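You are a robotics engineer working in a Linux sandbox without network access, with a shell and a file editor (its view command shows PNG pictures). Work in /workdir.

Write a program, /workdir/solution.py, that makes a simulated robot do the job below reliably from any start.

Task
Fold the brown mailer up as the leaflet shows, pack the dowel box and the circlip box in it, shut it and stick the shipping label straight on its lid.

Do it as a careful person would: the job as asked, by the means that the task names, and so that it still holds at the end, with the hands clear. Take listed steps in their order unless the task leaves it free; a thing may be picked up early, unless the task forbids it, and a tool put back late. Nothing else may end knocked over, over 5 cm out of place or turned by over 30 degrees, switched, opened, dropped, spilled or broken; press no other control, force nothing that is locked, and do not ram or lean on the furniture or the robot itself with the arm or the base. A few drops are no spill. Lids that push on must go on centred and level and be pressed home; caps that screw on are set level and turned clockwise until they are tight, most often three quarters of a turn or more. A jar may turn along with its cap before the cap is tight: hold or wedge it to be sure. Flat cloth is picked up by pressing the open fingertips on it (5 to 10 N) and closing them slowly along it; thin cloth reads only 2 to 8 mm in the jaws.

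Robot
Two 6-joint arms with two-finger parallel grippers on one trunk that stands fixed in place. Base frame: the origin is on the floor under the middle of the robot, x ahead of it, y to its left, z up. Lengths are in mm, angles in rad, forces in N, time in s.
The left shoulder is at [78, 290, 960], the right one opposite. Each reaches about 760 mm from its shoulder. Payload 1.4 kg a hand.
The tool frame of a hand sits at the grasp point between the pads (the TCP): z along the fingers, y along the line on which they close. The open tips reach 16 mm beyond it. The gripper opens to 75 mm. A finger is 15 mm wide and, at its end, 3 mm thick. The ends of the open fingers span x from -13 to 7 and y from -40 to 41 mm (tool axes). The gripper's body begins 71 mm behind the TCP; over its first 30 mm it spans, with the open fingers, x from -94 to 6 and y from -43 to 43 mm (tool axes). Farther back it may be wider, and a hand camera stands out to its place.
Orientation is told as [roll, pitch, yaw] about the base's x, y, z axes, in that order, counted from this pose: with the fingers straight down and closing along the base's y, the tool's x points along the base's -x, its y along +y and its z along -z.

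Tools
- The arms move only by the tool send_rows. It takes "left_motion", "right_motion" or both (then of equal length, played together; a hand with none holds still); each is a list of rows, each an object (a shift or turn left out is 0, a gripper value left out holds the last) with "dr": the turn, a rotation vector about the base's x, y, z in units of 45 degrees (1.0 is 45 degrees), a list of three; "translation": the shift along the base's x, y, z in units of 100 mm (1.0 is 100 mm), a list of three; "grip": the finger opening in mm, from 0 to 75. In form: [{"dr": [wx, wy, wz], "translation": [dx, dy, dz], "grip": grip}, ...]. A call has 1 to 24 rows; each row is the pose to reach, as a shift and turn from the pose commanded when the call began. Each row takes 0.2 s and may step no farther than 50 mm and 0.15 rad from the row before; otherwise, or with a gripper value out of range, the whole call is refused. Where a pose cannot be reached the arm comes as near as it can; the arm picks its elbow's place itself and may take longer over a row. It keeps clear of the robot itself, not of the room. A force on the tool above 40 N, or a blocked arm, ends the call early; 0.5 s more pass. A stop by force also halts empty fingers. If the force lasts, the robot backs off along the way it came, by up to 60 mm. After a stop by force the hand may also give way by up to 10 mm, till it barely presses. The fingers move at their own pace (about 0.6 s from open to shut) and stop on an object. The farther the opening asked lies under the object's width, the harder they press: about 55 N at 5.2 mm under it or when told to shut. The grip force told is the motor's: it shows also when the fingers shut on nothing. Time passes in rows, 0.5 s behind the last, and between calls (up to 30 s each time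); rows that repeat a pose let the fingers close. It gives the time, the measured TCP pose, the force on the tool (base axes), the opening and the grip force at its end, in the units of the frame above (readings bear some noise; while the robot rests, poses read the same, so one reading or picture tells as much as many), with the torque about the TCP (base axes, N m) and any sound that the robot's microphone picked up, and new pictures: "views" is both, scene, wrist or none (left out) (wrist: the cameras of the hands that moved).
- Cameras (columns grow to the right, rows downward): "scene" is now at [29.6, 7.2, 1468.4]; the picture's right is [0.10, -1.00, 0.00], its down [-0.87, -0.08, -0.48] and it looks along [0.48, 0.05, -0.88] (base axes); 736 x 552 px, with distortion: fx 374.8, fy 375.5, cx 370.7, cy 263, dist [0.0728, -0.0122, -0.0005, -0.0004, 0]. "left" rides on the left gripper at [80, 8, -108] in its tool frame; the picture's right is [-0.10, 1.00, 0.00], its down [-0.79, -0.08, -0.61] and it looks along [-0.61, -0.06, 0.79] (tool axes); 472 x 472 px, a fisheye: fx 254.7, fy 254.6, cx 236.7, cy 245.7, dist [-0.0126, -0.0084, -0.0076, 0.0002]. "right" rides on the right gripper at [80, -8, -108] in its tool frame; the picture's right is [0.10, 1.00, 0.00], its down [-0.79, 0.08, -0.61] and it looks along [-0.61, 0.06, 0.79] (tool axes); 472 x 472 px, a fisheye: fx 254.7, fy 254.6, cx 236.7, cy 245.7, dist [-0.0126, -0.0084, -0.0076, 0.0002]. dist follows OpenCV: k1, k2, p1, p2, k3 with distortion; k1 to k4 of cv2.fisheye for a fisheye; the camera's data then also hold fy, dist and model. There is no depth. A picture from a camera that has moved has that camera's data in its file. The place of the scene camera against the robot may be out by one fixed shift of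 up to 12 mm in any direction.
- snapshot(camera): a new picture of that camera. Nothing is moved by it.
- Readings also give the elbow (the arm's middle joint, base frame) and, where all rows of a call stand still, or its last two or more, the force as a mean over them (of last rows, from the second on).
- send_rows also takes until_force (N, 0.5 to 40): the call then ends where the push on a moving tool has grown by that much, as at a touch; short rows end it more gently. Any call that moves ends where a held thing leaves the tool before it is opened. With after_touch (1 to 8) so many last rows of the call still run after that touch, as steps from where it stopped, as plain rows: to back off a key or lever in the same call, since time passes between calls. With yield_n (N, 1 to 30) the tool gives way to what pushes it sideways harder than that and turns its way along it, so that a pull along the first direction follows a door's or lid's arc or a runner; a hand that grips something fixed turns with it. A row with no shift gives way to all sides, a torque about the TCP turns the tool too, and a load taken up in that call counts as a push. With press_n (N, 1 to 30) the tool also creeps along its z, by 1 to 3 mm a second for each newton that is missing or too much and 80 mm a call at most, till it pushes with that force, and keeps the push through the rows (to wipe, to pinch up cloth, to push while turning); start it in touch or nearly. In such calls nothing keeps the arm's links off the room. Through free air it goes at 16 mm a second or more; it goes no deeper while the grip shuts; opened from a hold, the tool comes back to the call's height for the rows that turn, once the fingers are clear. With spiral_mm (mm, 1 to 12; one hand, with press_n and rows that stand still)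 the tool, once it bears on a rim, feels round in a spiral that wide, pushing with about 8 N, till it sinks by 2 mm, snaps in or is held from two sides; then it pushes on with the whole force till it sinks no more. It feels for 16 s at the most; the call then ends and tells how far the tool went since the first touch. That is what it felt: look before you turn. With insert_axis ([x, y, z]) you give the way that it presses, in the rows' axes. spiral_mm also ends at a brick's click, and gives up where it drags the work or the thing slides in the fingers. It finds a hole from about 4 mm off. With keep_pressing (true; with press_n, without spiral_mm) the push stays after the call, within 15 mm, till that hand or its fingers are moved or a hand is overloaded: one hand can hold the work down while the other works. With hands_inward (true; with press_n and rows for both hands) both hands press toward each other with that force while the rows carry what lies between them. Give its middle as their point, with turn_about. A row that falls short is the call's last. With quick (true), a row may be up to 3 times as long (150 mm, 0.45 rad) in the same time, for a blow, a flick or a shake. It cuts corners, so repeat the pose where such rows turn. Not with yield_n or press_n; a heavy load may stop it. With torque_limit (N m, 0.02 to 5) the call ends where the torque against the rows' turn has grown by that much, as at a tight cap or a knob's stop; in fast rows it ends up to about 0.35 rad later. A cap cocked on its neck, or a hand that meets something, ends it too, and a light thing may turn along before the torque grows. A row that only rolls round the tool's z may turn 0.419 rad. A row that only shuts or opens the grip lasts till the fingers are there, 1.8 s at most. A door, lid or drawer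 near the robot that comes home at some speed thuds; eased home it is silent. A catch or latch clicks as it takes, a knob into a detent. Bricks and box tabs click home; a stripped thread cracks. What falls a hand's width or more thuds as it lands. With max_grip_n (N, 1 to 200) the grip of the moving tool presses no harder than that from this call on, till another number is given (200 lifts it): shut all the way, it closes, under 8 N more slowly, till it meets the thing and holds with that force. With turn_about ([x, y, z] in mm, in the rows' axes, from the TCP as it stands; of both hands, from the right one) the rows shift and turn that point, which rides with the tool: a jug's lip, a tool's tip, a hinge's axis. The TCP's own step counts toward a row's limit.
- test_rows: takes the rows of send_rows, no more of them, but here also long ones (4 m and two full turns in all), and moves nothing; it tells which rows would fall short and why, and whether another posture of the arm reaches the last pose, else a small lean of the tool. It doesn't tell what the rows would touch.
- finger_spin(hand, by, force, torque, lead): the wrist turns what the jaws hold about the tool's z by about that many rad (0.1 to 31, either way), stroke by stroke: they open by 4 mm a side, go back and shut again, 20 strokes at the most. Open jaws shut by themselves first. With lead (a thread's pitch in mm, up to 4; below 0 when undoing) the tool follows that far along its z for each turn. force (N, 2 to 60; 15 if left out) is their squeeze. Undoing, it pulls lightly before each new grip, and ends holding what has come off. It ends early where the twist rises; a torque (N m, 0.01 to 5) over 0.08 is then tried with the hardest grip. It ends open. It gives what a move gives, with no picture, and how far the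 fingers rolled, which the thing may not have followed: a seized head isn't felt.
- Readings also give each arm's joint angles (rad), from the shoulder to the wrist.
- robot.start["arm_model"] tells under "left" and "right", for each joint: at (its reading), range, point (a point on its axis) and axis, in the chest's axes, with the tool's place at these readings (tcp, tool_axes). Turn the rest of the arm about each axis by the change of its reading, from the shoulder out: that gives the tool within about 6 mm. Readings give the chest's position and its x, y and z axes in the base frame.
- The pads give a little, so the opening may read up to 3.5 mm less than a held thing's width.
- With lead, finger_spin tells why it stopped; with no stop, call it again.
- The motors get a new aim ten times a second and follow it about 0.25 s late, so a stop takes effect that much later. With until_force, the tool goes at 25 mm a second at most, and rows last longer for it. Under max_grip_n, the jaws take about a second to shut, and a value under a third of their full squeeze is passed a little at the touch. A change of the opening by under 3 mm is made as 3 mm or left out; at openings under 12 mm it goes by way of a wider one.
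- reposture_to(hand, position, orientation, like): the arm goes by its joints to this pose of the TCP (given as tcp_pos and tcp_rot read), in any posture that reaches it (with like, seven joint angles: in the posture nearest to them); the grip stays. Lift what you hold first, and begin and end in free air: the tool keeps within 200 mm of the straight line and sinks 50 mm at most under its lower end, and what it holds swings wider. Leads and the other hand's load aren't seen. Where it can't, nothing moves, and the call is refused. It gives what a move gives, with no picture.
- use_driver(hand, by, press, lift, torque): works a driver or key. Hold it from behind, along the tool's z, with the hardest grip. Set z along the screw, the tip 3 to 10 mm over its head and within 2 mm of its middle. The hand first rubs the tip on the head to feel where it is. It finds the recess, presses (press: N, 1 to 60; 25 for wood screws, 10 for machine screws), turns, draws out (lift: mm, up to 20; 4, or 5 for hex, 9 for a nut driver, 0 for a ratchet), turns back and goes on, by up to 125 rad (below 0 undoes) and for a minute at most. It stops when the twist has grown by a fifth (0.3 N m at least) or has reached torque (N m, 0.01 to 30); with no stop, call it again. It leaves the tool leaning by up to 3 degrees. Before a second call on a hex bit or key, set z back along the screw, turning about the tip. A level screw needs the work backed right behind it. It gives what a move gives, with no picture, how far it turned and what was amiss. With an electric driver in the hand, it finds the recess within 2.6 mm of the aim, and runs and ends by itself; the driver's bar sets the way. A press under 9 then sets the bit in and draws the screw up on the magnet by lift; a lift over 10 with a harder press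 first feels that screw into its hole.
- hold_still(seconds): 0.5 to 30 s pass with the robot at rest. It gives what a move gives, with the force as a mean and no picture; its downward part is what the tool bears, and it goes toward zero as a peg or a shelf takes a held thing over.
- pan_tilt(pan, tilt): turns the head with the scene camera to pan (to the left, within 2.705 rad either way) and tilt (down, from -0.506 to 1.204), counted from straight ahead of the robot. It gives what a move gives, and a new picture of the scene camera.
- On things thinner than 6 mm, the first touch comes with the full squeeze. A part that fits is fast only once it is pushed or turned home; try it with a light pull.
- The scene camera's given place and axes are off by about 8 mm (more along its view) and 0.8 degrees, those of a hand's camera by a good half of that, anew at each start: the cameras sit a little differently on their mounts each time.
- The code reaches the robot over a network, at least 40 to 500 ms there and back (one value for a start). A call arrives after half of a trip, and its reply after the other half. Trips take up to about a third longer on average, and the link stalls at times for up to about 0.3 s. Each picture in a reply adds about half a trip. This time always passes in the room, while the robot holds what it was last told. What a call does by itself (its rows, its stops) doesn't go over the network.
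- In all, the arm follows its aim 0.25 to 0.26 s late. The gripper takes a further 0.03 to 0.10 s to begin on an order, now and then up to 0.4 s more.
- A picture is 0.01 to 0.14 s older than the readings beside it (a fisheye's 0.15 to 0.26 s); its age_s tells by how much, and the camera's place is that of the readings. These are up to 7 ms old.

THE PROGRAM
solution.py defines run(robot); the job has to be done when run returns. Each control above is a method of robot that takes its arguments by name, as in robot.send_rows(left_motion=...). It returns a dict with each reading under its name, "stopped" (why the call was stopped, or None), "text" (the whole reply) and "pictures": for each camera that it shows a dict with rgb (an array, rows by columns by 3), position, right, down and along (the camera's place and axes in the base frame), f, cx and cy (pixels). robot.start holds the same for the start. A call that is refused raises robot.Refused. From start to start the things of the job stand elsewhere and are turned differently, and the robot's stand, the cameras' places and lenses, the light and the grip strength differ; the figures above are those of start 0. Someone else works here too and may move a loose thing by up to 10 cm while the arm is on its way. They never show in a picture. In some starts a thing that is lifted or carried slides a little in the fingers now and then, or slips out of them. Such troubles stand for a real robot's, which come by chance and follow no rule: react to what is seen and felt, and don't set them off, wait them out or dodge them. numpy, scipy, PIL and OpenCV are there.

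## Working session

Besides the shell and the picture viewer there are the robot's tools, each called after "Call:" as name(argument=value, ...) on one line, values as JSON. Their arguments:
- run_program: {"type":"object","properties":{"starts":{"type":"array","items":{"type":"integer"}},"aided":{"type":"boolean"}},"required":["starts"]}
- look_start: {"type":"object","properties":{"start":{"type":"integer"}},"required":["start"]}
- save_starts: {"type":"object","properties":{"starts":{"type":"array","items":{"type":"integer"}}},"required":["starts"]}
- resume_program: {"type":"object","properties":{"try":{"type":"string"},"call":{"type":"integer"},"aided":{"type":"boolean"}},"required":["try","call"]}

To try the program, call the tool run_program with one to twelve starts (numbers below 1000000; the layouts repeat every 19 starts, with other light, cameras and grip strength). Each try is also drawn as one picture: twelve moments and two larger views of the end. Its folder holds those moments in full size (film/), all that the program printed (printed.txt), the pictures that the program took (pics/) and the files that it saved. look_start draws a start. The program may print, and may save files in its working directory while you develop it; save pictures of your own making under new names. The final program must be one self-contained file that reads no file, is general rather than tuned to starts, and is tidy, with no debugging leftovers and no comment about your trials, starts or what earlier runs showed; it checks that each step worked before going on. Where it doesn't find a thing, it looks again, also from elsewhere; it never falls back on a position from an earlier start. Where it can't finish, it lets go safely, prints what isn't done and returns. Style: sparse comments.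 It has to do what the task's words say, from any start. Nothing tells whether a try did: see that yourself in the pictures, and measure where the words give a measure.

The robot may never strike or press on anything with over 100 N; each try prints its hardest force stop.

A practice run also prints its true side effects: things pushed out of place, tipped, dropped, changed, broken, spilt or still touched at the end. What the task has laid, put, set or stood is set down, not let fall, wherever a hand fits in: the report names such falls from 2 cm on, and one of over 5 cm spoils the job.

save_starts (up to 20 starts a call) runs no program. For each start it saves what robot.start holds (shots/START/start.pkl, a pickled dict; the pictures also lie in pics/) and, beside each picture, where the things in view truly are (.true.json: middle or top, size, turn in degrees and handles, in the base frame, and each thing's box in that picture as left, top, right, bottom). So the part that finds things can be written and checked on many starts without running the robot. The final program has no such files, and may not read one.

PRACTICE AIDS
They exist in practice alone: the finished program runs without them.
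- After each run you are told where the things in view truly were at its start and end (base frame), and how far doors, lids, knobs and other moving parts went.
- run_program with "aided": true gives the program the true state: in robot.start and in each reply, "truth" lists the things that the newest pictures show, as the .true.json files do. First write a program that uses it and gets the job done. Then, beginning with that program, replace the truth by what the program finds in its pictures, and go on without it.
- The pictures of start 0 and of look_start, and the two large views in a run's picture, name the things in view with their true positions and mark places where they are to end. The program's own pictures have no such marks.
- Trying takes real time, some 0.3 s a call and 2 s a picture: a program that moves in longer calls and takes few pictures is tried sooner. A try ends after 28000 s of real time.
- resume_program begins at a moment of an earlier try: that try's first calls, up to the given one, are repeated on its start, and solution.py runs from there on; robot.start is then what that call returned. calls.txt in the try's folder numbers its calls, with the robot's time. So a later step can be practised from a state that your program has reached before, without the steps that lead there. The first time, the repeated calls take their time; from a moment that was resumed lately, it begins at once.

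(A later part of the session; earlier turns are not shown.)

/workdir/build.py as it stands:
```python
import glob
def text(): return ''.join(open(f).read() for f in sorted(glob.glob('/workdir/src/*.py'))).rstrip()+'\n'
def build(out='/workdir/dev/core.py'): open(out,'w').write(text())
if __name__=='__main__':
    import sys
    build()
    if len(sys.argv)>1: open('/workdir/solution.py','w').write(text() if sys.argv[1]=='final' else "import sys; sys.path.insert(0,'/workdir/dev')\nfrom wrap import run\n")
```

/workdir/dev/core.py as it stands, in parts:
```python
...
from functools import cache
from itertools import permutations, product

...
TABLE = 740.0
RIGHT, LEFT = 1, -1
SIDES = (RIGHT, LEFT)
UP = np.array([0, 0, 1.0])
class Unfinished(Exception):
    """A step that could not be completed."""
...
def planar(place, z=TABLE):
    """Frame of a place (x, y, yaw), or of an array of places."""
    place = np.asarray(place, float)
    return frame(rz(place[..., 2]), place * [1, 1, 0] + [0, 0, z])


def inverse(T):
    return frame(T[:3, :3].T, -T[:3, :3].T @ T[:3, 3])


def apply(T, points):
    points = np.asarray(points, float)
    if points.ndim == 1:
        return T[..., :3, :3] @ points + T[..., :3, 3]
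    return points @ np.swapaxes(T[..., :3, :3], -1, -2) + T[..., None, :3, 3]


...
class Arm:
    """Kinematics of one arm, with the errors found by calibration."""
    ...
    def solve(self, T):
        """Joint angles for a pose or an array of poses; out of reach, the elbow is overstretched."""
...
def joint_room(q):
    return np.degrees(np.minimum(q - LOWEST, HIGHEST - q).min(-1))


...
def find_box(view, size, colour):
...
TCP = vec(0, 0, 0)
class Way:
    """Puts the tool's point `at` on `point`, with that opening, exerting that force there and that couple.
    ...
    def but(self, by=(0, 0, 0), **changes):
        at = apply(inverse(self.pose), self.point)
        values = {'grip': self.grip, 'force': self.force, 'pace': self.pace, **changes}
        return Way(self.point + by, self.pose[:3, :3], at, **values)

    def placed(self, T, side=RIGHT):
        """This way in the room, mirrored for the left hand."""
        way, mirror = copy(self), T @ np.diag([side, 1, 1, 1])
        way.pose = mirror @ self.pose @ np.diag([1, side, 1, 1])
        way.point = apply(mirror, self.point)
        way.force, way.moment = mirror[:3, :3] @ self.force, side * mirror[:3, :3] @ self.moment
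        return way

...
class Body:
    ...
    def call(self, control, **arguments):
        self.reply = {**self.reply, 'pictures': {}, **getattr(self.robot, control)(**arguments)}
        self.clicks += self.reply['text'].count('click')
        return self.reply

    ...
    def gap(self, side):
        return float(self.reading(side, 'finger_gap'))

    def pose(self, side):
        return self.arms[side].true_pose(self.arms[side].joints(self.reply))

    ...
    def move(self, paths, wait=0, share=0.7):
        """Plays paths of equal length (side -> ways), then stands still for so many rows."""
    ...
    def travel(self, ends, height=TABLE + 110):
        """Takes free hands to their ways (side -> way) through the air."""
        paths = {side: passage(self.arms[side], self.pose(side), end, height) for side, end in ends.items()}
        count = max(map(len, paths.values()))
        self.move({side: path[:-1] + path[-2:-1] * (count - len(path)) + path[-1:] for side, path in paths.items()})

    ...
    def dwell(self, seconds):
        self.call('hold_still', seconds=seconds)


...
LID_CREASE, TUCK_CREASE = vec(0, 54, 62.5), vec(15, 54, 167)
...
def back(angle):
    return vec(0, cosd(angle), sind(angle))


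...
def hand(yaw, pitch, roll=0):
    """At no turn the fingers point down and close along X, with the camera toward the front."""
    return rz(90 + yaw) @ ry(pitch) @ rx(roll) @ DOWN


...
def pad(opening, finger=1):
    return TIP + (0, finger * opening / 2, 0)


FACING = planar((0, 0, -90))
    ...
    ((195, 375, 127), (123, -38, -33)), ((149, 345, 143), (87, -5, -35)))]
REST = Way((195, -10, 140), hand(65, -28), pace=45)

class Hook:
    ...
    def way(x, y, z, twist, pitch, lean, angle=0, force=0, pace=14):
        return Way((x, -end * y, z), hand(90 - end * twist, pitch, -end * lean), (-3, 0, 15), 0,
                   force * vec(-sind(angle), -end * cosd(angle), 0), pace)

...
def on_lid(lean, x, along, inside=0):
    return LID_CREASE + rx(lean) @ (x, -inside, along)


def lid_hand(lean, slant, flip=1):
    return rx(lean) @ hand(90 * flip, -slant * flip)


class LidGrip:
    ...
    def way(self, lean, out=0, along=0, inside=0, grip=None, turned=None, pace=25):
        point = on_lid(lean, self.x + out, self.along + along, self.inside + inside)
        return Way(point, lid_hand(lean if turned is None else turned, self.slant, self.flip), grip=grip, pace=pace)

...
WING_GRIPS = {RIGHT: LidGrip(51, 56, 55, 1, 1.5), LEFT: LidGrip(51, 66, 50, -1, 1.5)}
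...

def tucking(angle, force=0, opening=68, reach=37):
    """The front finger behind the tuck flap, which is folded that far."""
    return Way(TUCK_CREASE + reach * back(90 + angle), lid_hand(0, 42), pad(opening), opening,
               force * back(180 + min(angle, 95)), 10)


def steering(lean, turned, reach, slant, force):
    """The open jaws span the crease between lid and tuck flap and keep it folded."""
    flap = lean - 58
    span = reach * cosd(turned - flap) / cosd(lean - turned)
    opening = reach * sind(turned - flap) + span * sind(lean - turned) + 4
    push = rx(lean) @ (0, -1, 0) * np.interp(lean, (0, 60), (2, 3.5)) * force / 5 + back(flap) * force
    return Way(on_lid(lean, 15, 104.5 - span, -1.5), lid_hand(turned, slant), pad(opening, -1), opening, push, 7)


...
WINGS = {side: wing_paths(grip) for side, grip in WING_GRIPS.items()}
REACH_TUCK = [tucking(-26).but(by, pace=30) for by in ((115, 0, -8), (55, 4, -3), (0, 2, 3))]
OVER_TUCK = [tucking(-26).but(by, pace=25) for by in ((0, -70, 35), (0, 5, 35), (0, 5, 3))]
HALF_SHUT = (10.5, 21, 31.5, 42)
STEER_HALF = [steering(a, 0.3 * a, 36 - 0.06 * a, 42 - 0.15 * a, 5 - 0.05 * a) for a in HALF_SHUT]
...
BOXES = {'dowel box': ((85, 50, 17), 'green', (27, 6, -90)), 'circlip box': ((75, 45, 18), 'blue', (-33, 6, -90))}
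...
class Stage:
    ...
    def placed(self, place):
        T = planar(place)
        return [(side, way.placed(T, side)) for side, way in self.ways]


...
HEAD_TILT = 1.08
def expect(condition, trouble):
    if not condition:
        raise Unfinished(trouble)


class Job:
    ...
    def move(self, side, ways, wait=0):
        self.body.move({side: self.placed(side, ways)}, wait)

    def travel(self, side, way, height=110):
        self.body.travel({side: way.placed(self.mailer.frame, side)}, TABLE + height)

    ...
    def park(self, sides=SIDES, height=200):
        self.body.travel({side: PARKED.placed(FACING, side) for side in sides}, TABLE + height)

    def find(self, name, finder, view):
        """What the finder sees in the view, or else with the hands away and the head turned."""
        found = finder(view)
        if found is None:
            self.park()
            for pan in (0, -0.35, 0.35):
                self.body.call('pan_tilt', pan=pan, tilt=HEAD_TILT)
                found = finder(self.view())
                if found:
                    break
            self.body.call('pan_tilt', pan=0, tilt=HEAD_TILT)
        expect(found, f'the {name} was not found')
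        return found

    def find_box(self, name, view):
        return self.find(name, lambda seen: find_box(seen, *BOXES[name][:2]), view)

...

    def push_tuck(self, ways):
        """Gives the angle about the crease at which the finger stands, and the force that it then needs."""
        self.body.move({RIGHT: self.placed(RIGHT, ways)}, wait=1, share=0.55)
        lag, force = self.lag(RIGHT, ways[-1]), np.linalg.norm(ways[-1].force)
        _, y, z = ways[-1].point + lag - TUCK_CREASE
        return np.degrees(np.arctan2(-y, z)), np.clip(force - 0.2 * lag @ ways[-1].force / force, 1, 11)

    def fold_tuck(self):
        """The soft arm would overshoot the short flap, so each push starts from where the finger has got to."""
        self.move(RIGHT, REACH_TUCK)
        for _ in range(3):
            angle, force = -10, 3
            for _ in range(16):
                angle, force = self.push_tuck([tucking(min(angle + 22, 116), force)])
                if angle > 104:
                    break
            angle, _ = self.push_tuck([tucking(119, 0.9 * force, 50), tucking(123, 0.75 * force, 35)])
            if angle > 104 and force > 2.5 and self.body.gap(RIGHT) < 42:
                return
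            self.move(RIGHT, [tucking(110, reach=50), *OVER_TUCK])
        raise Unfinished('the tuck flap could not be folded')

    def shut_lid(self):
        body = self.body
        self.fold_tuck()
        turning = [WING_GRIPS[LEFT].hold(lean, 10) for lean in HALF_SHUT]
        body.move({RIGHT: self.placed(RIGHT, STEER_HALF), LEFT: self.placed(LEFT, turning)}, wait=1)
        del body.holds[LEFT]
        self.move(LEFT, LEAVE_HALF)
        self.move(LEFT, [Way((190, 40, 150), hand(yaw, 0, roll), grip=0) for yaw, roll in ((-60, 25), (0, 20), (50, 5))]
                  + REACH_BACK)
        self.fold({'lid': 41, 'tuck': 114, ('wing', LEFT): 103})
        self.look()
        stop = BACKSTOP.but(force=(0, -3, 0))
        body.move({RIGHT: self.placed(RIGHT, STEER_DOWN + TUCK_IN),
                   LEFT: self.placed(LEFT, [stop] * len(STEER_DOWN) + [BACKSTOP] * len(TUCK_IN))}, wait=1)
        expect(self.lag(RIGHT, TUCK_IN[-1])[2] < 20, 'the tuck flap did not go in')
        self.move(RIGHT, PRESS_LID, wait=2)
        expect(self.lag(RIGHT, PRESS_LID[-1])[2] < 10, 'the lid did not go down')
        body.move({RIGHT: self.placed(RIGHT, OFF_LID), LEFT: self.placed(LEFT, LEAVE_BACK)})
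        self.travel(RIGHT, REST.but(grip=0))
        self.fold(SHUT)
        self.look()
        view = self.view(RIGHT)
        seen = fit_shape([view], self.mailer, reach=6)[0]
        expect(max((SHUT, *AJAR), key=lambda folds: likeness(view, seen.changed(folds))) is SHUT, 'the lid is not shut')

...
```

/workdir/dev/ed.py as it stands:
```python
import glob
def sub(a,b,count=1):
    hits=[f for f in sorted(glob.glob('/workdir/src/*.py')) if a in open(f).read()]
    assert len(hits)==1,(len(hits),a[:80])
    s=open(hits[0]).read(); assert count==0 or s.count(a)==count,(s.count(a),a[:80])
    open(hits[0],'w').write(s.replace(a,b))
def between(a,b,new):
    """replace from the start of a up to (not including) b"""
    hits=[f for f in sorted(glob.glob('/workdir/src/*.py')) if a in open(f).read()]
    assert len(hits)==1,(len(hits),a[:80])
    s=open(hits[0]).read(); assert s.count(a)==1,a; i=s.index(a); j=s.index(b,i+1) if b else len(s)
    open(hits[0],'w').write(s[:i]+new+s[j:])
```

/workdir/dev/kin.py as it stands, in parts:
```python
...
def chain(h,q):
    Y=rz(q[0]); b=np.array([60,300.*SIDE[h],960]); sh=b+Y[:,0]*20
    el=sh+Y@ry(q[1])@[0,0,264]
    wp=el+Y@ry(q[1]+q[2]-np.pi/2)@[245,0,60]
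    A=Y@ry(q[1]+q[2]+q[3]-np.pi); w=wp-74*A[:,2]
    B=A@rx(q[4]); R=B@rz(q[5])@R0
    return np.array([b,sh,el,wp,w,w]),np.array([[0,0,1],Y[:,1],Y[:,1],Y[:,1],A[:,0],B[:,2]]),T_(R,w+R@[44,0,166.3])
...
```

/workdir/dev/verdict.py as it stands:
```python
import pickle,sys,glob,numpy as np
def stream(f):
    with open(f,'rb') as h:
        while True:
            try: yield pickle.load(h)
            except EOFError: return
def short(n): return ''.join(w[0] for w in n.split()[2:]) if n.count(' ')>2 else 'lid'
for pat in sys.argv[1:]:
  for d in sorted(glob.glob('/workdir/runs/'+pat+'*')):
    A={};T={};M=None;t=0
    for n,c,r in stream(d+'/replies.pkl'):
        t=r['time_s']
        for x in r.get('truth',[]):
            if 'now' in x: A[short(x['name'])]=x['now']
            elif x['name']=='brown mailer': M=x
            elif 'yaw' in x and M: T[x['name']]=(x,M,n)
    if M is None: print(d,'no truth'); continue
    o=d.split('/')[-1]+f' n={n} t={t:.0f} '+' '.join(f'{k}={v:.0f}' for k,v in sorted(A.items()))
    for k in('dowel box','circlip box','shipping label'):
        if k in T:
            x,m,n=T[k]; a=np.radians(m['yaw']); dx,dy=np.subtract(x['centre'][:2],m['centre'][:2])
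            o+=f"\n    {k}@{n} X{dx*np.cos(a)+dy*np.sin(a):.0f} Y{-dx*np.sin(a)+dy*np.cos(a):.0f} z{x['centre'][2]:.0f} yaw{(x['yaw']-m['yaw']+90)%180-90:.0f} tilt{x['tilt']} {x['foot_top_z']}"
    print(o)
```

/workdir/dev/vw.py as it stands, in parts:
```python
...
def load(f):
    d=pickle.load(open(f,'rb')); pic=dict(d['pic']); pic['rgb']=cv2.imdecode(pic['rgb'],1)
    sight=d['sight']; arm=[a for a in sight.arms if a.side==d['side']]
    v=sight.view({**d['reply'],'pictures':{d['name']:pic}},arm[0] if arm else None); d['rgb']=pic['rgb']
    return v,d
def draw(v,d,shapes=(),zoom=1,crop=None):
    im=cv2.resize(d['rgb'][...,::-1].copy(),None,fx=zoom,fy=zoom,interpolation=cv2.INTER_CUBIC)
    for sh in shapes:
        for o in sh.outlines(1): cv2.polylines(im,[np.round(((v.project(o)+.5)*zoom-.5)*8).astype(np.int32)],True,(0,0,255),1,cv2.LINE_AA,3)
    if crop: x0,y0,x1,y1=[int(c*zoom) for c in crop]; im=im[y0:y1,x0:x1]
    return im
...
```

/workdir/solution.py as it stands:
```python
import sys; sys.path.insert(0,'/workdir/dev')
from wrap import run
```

```bash
cd /workdir; cat > /tmp/hinge.py <<'E'
import sys; sys.path.insert(0,'/workdir/dev')
import pickle,glob,numpy as np,re
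from core import *
from verdict import stream
E
sed -i 's/^for pat in sys.argv\[1:\]:/for pat in (sys.argv[1:] if __name__=="__main__" else []):/' dev/verdict.py; cat >> /tmp/hinge.py <<'E'
for d in sorted(glob.glob('/workdir/runs/108_*')):
    try: st=pickle.load(open(d+'/state10.pkl','rb'))
    except FileNotFoundError: continue
    job=st['job']; ns=[int(l.split()[0]) for l in open(d+'/log.txt') if 'fold_tuck' in l]; o=[]; first=None
    for n,c,r in stream(d+'/replies.pkl'):
        if n in ns:
            job.body.reply=r; T={x['name']:x for x in r['truth']}
            lag=job.lag(-1,WING_GRIPS[-1].way(0)); lid=T.get('brown mailer lid',{}); m=T['brown mailer']
            M=planar((*m['centre'][:2],m['yaw'])); true=apply(inverse(job.mailer.frame)@M,on_lid(lid.get('now',np.nan)+1.1,15,104.5))[1]-54
            tip=apply(inverse(job.mailer.frame)@job.body.pose(1),pad(job.body.gap(1)))-TUCK_CREASE
            o.append(f"{lag[1]:.0f}/{true:.0f} ({tip[1]:.0f},{tip[2]:.0f}) {T.get('brown mailer tuck flap',{}).get('now',np.nan):.0f}")
    print(d[-2:],' | '.join(o[:1]+o[2:8:2]+o[-1:]))
E
python /tmp/hinge.py; grep -E "fit|FAIL" runs/108_start81/log.txt | tail -12 | cut -c1-150;  grep -E "pack" runs/108_start81/log.txt | tail -22 | cut -c1-170
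```

```text
58 -3/8 (13,34) 1 | -5/4 (-11,32) 14 | -6/1 (-27,23) 36 | -7/2 (-35,-6) 94 | -6/3 (-37,-19) 116
68 -3/-3 (15,36) 1 | -4/-6 (-10,30) 15 | -6/-8 (-17,29) 18 | -7/-8 (-35,-6) 96 | -5/-6 (-34,-18) 116
72 -3/-2 (14,36) 1 | -4/-4 (-10,31) 17 | -5/-5 (-17,28) 24 | -5/-6 (-34,-7) 101 | -4/-6 (-38,-18) 116
76 -2/-6 (15,35) 1 | -3/-9 (-11,31) 14 | -5/-14 (-18,23) 16 | -7/-17 (-18,12) 18 | -9/-18 (-5,-21) 27
78 -2/-4 (18,37) 1 | -5/-8 (-12,30) 14 | -6/-11 (-18,26) 17 | -6/-12 (-19,17) 20 | -8/-14 (-3,-20) 30
79 -3/-1 (19,39) 1 | -3/-3 (-10,32) 16 | -4/-5 (-21,27) 29 | -5/-4 (-34,-9) 103 | -3/-0 (-35,-18) 115
82 -2/-3 (15,35) 1 | -3/-5 (-10,30) 15 | -4/-7 (-16,28) 18 | -4/-7 (-35,-6) 94 | -4/-6 (-36,-20) 116
84 -3/-4 (15,38) 1 | -5/-9 (-14,31) 13 | -6/-11 (-19,26) 15 | -7/-12 (-18,15) 20 | -10/-15 (-6,-20) 27
86 -6/3 (13,35) 1 | -9/-4 (-18,28) 12 | -11/-7 (-21,21) 15 | -11/-9 (-19,8) 19 | -12/-10 (-6,-23) 26
88 -3/-5 (16,37) 1 | -3/-7 (-10,32) 15 | -4/-9 (-17,27) 21 | -4/-9 (-34,-6) 98 | -2/-7 (-34,-17) 115
89 -3/7 (16,35) 1 | -4/4 (-12,28) 16 | -5/2 (-17,25) 18 | -6/1 (-16,13) 22 | -8/-1 (-2,-22) 31
311   fit green [ 639. -178.   -5.] share 0.92 err 8.0,2.4,0.1 [1]
315   fit green [ 535. -201.   -3.] share 0.97 err 8.6,1.6,-0.2 [1]
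318   fit green [ 535. -204.  177.] share 1.00 err 8.6,-1.0,-0.3 [1]
324   fit green [-4.  1. -0.] share 0.99 err 9.4,-3.1,-0.4 [1]
329   fit green [ 555. -236.   45.] share 0.90 err 7.7,2.6,-0.7 [1]
334   fit card [418. 123. -98.] share 0.96 err 9.2,0.7,0.4  [1]
338   fit card [419. -21. -94.] share 0.97 err 9.3,-1.3,0.2  [1]
343   fit card [420. -21. -94.] share 0.94 err 9.9,-0.1,0.7  [1]
347   fit card [419. -21. -95.] share 0.92 err 9.0,0.0,-0.3 lid=-25(-22) [1]
350   fit green [ 557. -239.  226.] share 1.00 err 9.6,-0.4,-0.2 [1]
355   fit card [419. -21. -95.] share 0.92 err 8.9,0.1,-0.2 lid=-25(-22) [1]
364 FAILED the dowel box was not found
307 pack/pack_box/fetch_box/slide/carry/renew_hold L[-52. -52.  42.] lag[-6. -1. -4.] f[ 1. -1. 10.] g2.7 M413,124,-94 
308 pack/pack_box/fetch_box/slide/release L[-52. -52.  87.] lag[-3. -4. -5.] f[-1. -1. -0.] g27.7 M412,124,-95 
313 pack/pack_box/fetch_box/stage_box R[293. 208.  40.] lag[ 3. -5. -9.] f[ 1. -2. -1.] g0.0 M412,124,-95 
319 pack/pack_box/fetch_box/stage_box/pick_box R[318. 136.   6.] lag[ 2. -4. -0.] f[-1. -0. -0.] g71.8 M412,124,-95 
320 pack/pack_box/fetch_box/stage_box/pick_box R[316. 138.   6.] lag[ 2. -5. -2.] f[ 1. -1.  1.] g49.0 M412,124,-95 
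321 pack/pack_box/fetch_box/stage_box/pick_box R[318. 136.  46.] lag[  3.  -7. -11.] f[-0. -2. -3.] g49.0 M412,124,-95 
323 pack/pack_box/fetch_box/stage_box/put_box R[356. 167.  46.] lag[ 2. -6. -5.] f[ 1. -0. -1.] g49.0 M412,124,-95 
325 pack/pack_box/fetch_box/stage_box/put_box R[358. 169.   6.] lag[ 2. -8. -1.] f[-0. -1.  3.] g49.0 M412,124,-95 
326 pack/pack_box/fetch_box/stage_box/put_box R[358. 169.   6.] lag[ 1. -5. -1.] f[ 1. -1. -0.] g69.9 M412,124,-95 
327 pack/pack_box/fetch_box/stage_box/put_box R[358. 169.  46.] lag[  2.  -7. -10.] f[-0. -0. -0.] g69.9 M412,124,-95 
331 pack/pack_box/fetch_box/slide/take_front L[-52. -52.  42.] lag[-5. -2.  1.] f[-0. -0.  1.] g34.2 M412,124,-95 
332 pack/pack_box/fetch_box/slide/take_front/pinch L[-52. -52.  42.] lag[-4. -3. -0.] f[ 0. -0.  2.] g2.7 M409,122,-97 
336 pack/pack_box/fetch_box/slide/carry L[ 88. -40.  42.] lag[-4. -3.  0.] f[-1. -1.  1.] g2.7 M407,-15,-94 
337 pack/pack_box/fetch_box/slide/carry L[ 92. -37.  42.] lag[-4. -3. -0.] f[-1. -1.  1.] g2.7 M410,-20,-94 
339 pack/pack_box/fetch_box/slide/carry/renew_hold L[-52. -52.  42.] lag[-6. -1. -2.] f[-2. -2. 14.] g2.7 M411,-23,-95 
341 pack/pack_box/fetch_box/slide/carry L[-58. -56.  42.] lag[-1.  3. -0.] f[0. 0. 4.] g2.7 M411,-22,-95 
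342 pack/pack_box/fetch_box/slide/carry L[-57. -59.  42.] lag[-2.  4. -0.] f[1. 1. 3.] g2.7 M410,-21,-95 
344 pack/pack_box/fetch_box/slide/carry/renew_hold L[-52. -52.  42.] lag[-7. -4. -2.] f[-3. -0. 13.] g2.7 M410,-21,-95 
345 pack/pack_box/fetch_box/slide/release L[-52. -52.  87.] lag[-4. -3. -4.] f[-1. -2. -1.] g27.4 M410,-21,-95 
351 pack/pack_box/pick_box R[210. 153.   6.] lag[ 0. -3.  0.] f[ 0. -0. -0.] g71.8 M410,-21,-95 
352 pack/pack_box/pick_box R[210. 155.   6.] lag[ 0. -4. -3.] f[ 0.  0. -0.] g0.0 M410,-21,-95 
353 pack/pack_box/pick_box R[210. 153.  81.] lag[ 0. -6. -9.] f[ 1.  0. -0.] g74.9 M410,-21,-95 
```

```bash
cd /workdir; ls runs/108_start81/v3[5-9]*; python - <<'E'
import sys; sys.path.insert(0,'/workdir/dev')
from vw import *
ims=[]
for f in sorted(glob.glob('/workdir/runs/108_start81/v36[5-6]*')):
    v,d=load(f); b=find_box(v,*BOXES['dowel box'][:2]); print(f,b and b.place)
    ims.append(cv2.resize(draw(v,d,[b] if b else [],1),None,fx=1,fy=1)[:472])
cv2.imwrite('/tmp/a.png',cv2.resize(np.hstack(ims),None,fx=1.4,fy=1.4))
E
```

```text
runs/108_start81/v350r.pkl
runs/108_start81/v355s.pkl
runs/108_start81/v356s.pkl
runs/108_start81/v359s.pkl
runs/108_start81/v361s.pkl
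runs/108_start81/v363s.pkl
runs/108_start81/v365s.pkl
runs/108_start81/v366r.pkl
runs/108_start81/v367l.pkl
/workdir/runs/108_start81/v365s.pkl None
/workdir/runs/108_start81/v366r.pkl None
```

View /tmp/a.png

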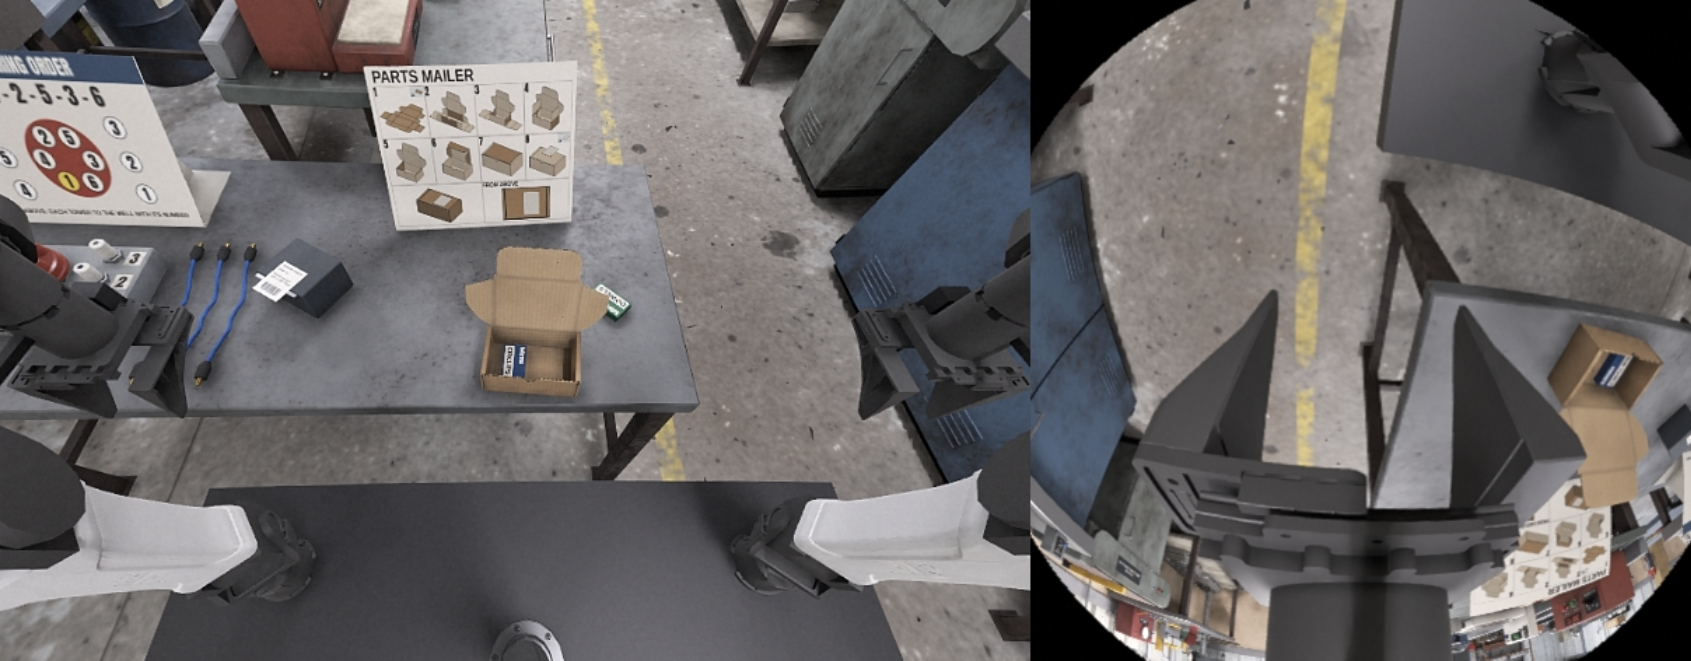

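```bash
cd /workdir; cat > /tmp/e4.py <<'E'
import sys; sys.path.insert(0,'/workdir/dev')
from ed import *
between("def tucking(","def steering(",'''def tucking(angle, force=0, opening=68):
    """The front finger behind the tuck flap, at that angle about its crease."""
    return Way(TUCK_CREASE + np.interp(angle, (30, 90), (41, 37)) * back(90 + angle), lid_hand(0, 42), pad(opening),
               opening, force * back(180 + np.clip(angle - 15, 0, 95)), 10)


''')
between("REACH_TUCK = ","HALF_SHUT = ",'''REACH_TUCK = [tucking(-26).but(by, pace=30) for by in ((115, 0, -12), (55, 4, -7), TCP)]
''')
between("    def push_tuck(self, ways):","    def shut_lid(self):",'''    def push_tuck(self, ways):
        """Gives where the finger then stands from the crease, which sways with the lid, and the force it needs."""
        def sway():
            return self.lag(LEFT, WING_GRIPS[LEFT].way(0)) * (0, 1.6, 0)

        ways = [way.but(sway()) for way in ways]
        self.body.move({RIGHT: self.placed(RIGHT, ways)}, wait=1, share=0.55)
        lag, force = self.lag(RIGHT, ways[-1]), np.linalg.norm(ways[-1].force)
        _, y, z = ways[-1].point + lag - TUCK_CREASE - sway()
        return y, z, np.clip(force - 0.2 * lag @ ways[-1].force / force, 1, 11)

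    def fold_tuck(self):
        """The soft arm would overshoot the short flap, so each push starts from where the finger has got to."""
        self.move(RIGHT, REACH_TUCK)
        for _ in range(3):
            angle, force = 0, 4.5
            for _ in range(14):
                y, z, force = self.push_tuck([tucking(min(angle + 22, 116), force)])
                angle = np.degrees(np.arctan2(-y, z))
                if angle > 104 or np.hypot(y, z) < 20:
                    break
            if angle > 104 and y < -20 and force > 2.5:
                y, *_ = self.push_tuck([tucking(119, 0.9 * force, 50), tucking(123, 0.75 * force, 35)])
                if y < -18 and self.body.gap(RIGHT) < 42:
                    return
            self.move(RIGHT, [tucking(0).but((0, y, 30), pace=20), REACH_TUCK[-1].but(35 * UP), REACH_TUCK[-1]])
        raise Unfinished('the tuck flap could not be folded')

''')
between("    def find(self, name, finder, view):","    def find_box(self",'''    def other_views(self):
        """With the hands away and the head turned, and then by the hands' cameras."""
        self.park()
        for pan in (-0.35, 0.35, 0):
            self.body.call('pan_tilt', pan=pan, tilt=HEAD_TILT)
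            view = self.view()
            self.body.call('pan_tilt', pan=0, tilt=HEAD_TILT)
            yield view
        for side in SIDES:
            self.body.travel({side: SCOUTING.placed(FACING, side)}, TABLE + 180)
            self.body.dwell(0.5)
            view = self.view(side)
            self.park([side])
            yield view

    def find(self, name, finder, view):
        found = next(filter(None, map(finder, chain([view], self.other_views()))), None)
        expect(found, f'the {name} was not found')
        return found

''')
sub("from itertools import permutations, product","from itertools import chain, permutations, product")
sub("REST = Way(","SCOUTING = Way((310, 470, 180), hand(25, -38), grip=0, pace=45)\nREST = Way(")
sub("for pan in (-0.35, 0.35, 0):","for pan in (0, -0.35, 0.35):")
E
python /tmp/e4.py; python build.py dev; python - <<'E'
import sys; sys.path.insert(0,'/workdir/dev')
from vw import *
for f in ['108_start81/v350r','108_start81/v318r']+[p[14:-4] for p in sorted(glob.glob('/workdir/runs/108_start58/v*r.pkl'))[:12]]:
    v,d=load('/workdir/runs/'+f+'.pkl'); print(f,d['where'][-20:],[(b and b.place, d['things'].get(n,{}).get('centre')) for n in BOXES for b in [find_box(v,*BOXES[n][:2])]])
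for s in SIDES:
    a=Arm(s); T=SCOUTING.placed(FACING,s).pose; q=a.solve(T); print(joint_room(q),T[:3,3],apply(T,(80,-8*s,-108)),T[:3,2])
E
```

```text
108_start81/v350r ck/pack_box/pick_box [(array([ 556.6, -239.3,   45.8]), [547.0, -239.0, 748.0]), (None, [416.0, 13.0, 752.0])]
108_start81/v318r x/stage_box/pick_box [(array([ 534.6, -204. ,   -3.3]), [526.0, -203.0, 748.0]), (None, [418.0, 157.0, 752.0])]
108_start58/v006r survey/calibrate [(None, [549.0, -294.0, 748.0]), (array([ 346.3, -419.2,  -12.7]), [353.0, -437.0, 749.0])]
108_start58/v010r survey/calibrate [(None, [549.0, -294.0, 748.0]), (None, [353.0, -437.0, 749.0])]
108_start58/v014r survey/calibrate [(None, [549.0, -294.0, 748.0]), (None, [353.0, -437.0, 749.0])]
108_start58/v018r survey/calibrate [(None, [549.0, -294.0, 748.0]), (None, [353.0, -437.0, 749.0])]
108_start58/v022r survey/calibrate [(array([ 553.4, -282.9,  -36.9]), [549.0, -294.0, 748.0]), (None, [353.0, -437.0, 749.0])]
108_start58/v029r e/stage_box/pick_box [(array([ 540.6, -297.9,  -36.6]), [549.0, -294.0, 748.0]), (None, [353.0, -437.0, 749.0])]
108_start58/v035r le/stage_box/put_box [(None, [584.0, -337.0, 785.0]), (None, [353.0, -437.0, 749.0])]
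108_start58/v078r drag_blank/calibrate [(None, [589.0, -337.0, 748.0]), (None, [353.0, -437.0, 749.0])]
108_start58/v082r drag_blank/calibrate [(None, [589.0, -337.0, 748.0]), (None, [353.0, -437.0, 749.0])]
108_start58/v249r ck/pack_box/pick_box [(array([ 581.8, -339.2,   45.1]), [589.0, -337.0, 748.0]), (array([461.4, 455.6,  -4.8]), [353.0, -437.0, 749.0])]
108_start58/v257r ack/pack_box/put_box [(array([449. , -54.1,   5. ]), [390.0, -37.0, 832.0]), (None, [353.0, -437.0, 749.0])]
108_start58/v266r ck/pack_box/pick_box [(None, [394.0, -39.0, 751.0]), (array([ 344.3, -440.7,  -11.6]), [353.0, -437.0, 749.0])]
58.86379498427938 [ 466.1 -311.8  936.9] [ 352.1 -373.8  972.8] [ 0.6  0.3 -0.8]
58.863794984279366 [466.1 311.8 936.9] [352.1 373.8 972.8] [ 0.6 -0.3 -0.8]
```

```bash
cd /workdir && wc -l src/*.py && cat dev/cfg.json && grep -n "def find_box" -A60 src/e_sight.py src/d_vision.py | head -120
```

```text
   171 src/a_geometry.py
   133 src/b_arm.py
    63 src/c_mailer.py
   263 src/d_vision.py
    77 src/e_sight.py
   187 src/f_motion.py
   345 src/g_paths.py
   260 src/h_plan.py
   705 src/i_job.py
  2204 total
{}
src/d_vision.py:211:def find_box(view, size, colour):
src/d_vision.py-212-    xs, ys = np.arange(150, 850, 4), np.arange(-650, 650, 4)
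src/d_vision.py-213-    colours = cv2.blur(view.from_above(view.colours[colour] * view.free, xs, ys, TABLE + size[2]), (12, 12))
src/d_vision.py-214-    for _ in range(5):
src/d_vision.py-215-        _, amount, _, (j, i) = cv2.minMaxLoc(colours)
src/d_vision.py-216-        box, value = search(view, Block((xs[i], ys[j], 0), size, ink=colour), range(-90, 90, 5), 36, 2)
src/d_vision.py-217-        if amount > 0.25 and value > 0.6:
src/d_vision.py-218-            return fit_shape([view], box, reach=6)[0]
src/d_vision.py-219-        cv2.circle(colours, (j, i), 15, 0, -1)
src/d_vision.py-220-    return None
src/d_vision.py-221-
src/d_vision.py-222-
src/d_vision.py-223-def colour_inside(view, mailer, colour):
src/d_vision.py-224-    """Area of a box's colour that shows over the mailer's floor."""
src/d_vision.py-225-    uv = view.project(apply(mailer.frame, cuboid(range(-76, 77, 2), range(-46, 49, 2), [20])))
src/d_vision.py-226-    return 4 * sample(view.colours[colour] * view.free, uv).sum()
src/d_vision.py-227-
src/d_vision.py-228-
src/d_vision.py-229-def find_label(view, start, radius):
src/d_vision.py-230-    """The label on its feeder, with its Y pointing away from the robot."""
src/d_vision.py-231-    label, value = search(view, start.changed(by=(0, 0, -start.place[2])), range(-175, 0, 5), radius, 5)
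src/d_vision.py-232-    label, share = fit_shape([view], label, reach=8)
src/d_vision.py-233-    return label if value > 0.7 and share > 0.4 else None
src/d_vision.py-234-
src/d_vision.py-235-
src/d_vision.py-236-def find_leaflet(view):
src/d_vision.py-237-    """A block behind the straight foot of the largest white thing."""
src/d_vision.py-238-    xs, ys = np.arange(400, 1000, 4), np.arange(-700, 700, 4)
src/d_vision.py-239-    white = (view.from_above(view.inks['paper'] * view.free, xs, ys) > 0.5).astype(np.uint8)
src/d_vision.py-240-    contours = cv2.findContours(white, cv2.RETR_EXTERNAL, cv2.CHAIN_APPROX_SIMPLE)[0]
src/d_vision.py-241-    hulls = [hull for hull in map(cv2.convexHull, contours) if cv2.contourArea(hull) > 1500]
src/d_vision.py-242-    if not hulls:
src/d_vision.py-243-        return None
src/d_vision.py-244-    j, i = cv2.approxPolyDP(max(hulls, key=cv2.contourArea), 3, True)[:, 0].T
src/d_vision.py-245-    corners = np.c_[xs[i], ys[j]]
src/d_vision.py-246-    a, b = min(zip(corners, np.roll(corners, 1, 0)), key=lambda e: e[0][0] + e[1][0] - abs(e[0][1] - e[1][1]))
src/d_vision.py-247-    yaw = wrapped(np.degrees(np.arctan2(*(b - a)[::-1])) + 90, 180)
src/d_vision.py-248-    place = (*(a + b) / 2 + 75 * vec(cosd(yaw), sind(yaw)), yaw)
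src/d_vision.py-249-    return Block(place, (150, np.linalg.norm(b - a), TABLE + 350), np.eye(4))
src/d_vision.py-250-
src/d_vision.py-251-
src/d_vision.py-252-def find_table(view, inside):
src/d_vision.py-253-    """The table's front edge, or as near as it is seen, and its right edge, from a point on it."""
src/d_vision.py-254-    xs, ys = np.arange(inside[0], 100, -4), np.arange(-280, 400, 8)
src/d_vision.py-255-    light = np.log(view.from_above(view.light, xs, ys) + 6)
src/d_vision.py-256-    seen = view.from_above(view.free, xs, ys).mean(1) > 0.4
src/d_vision.py-257-    ends = (abs(np.median(light[:-2] - light[2:], 1)) > 0.12) | ~seen[2:]
src/d_vision.py-258-    front = xs[ends.argmax() + 1]
src/d_vision.py-259-    xs, ys = np.arange(front + 30, front + 550, 8), np.arange(inside[1], -800, -4)
src/d_vision.py-260-    redness = view.from_above(view.redness, xs, ys)
src/d_vision.py-261-    return front, ys[np.percentile(redness[:, 4:] - redness[:, :-4], 35, 0).argmax() + 2]
src/d_vision.py-262-
src/d_vision.py-263-
```

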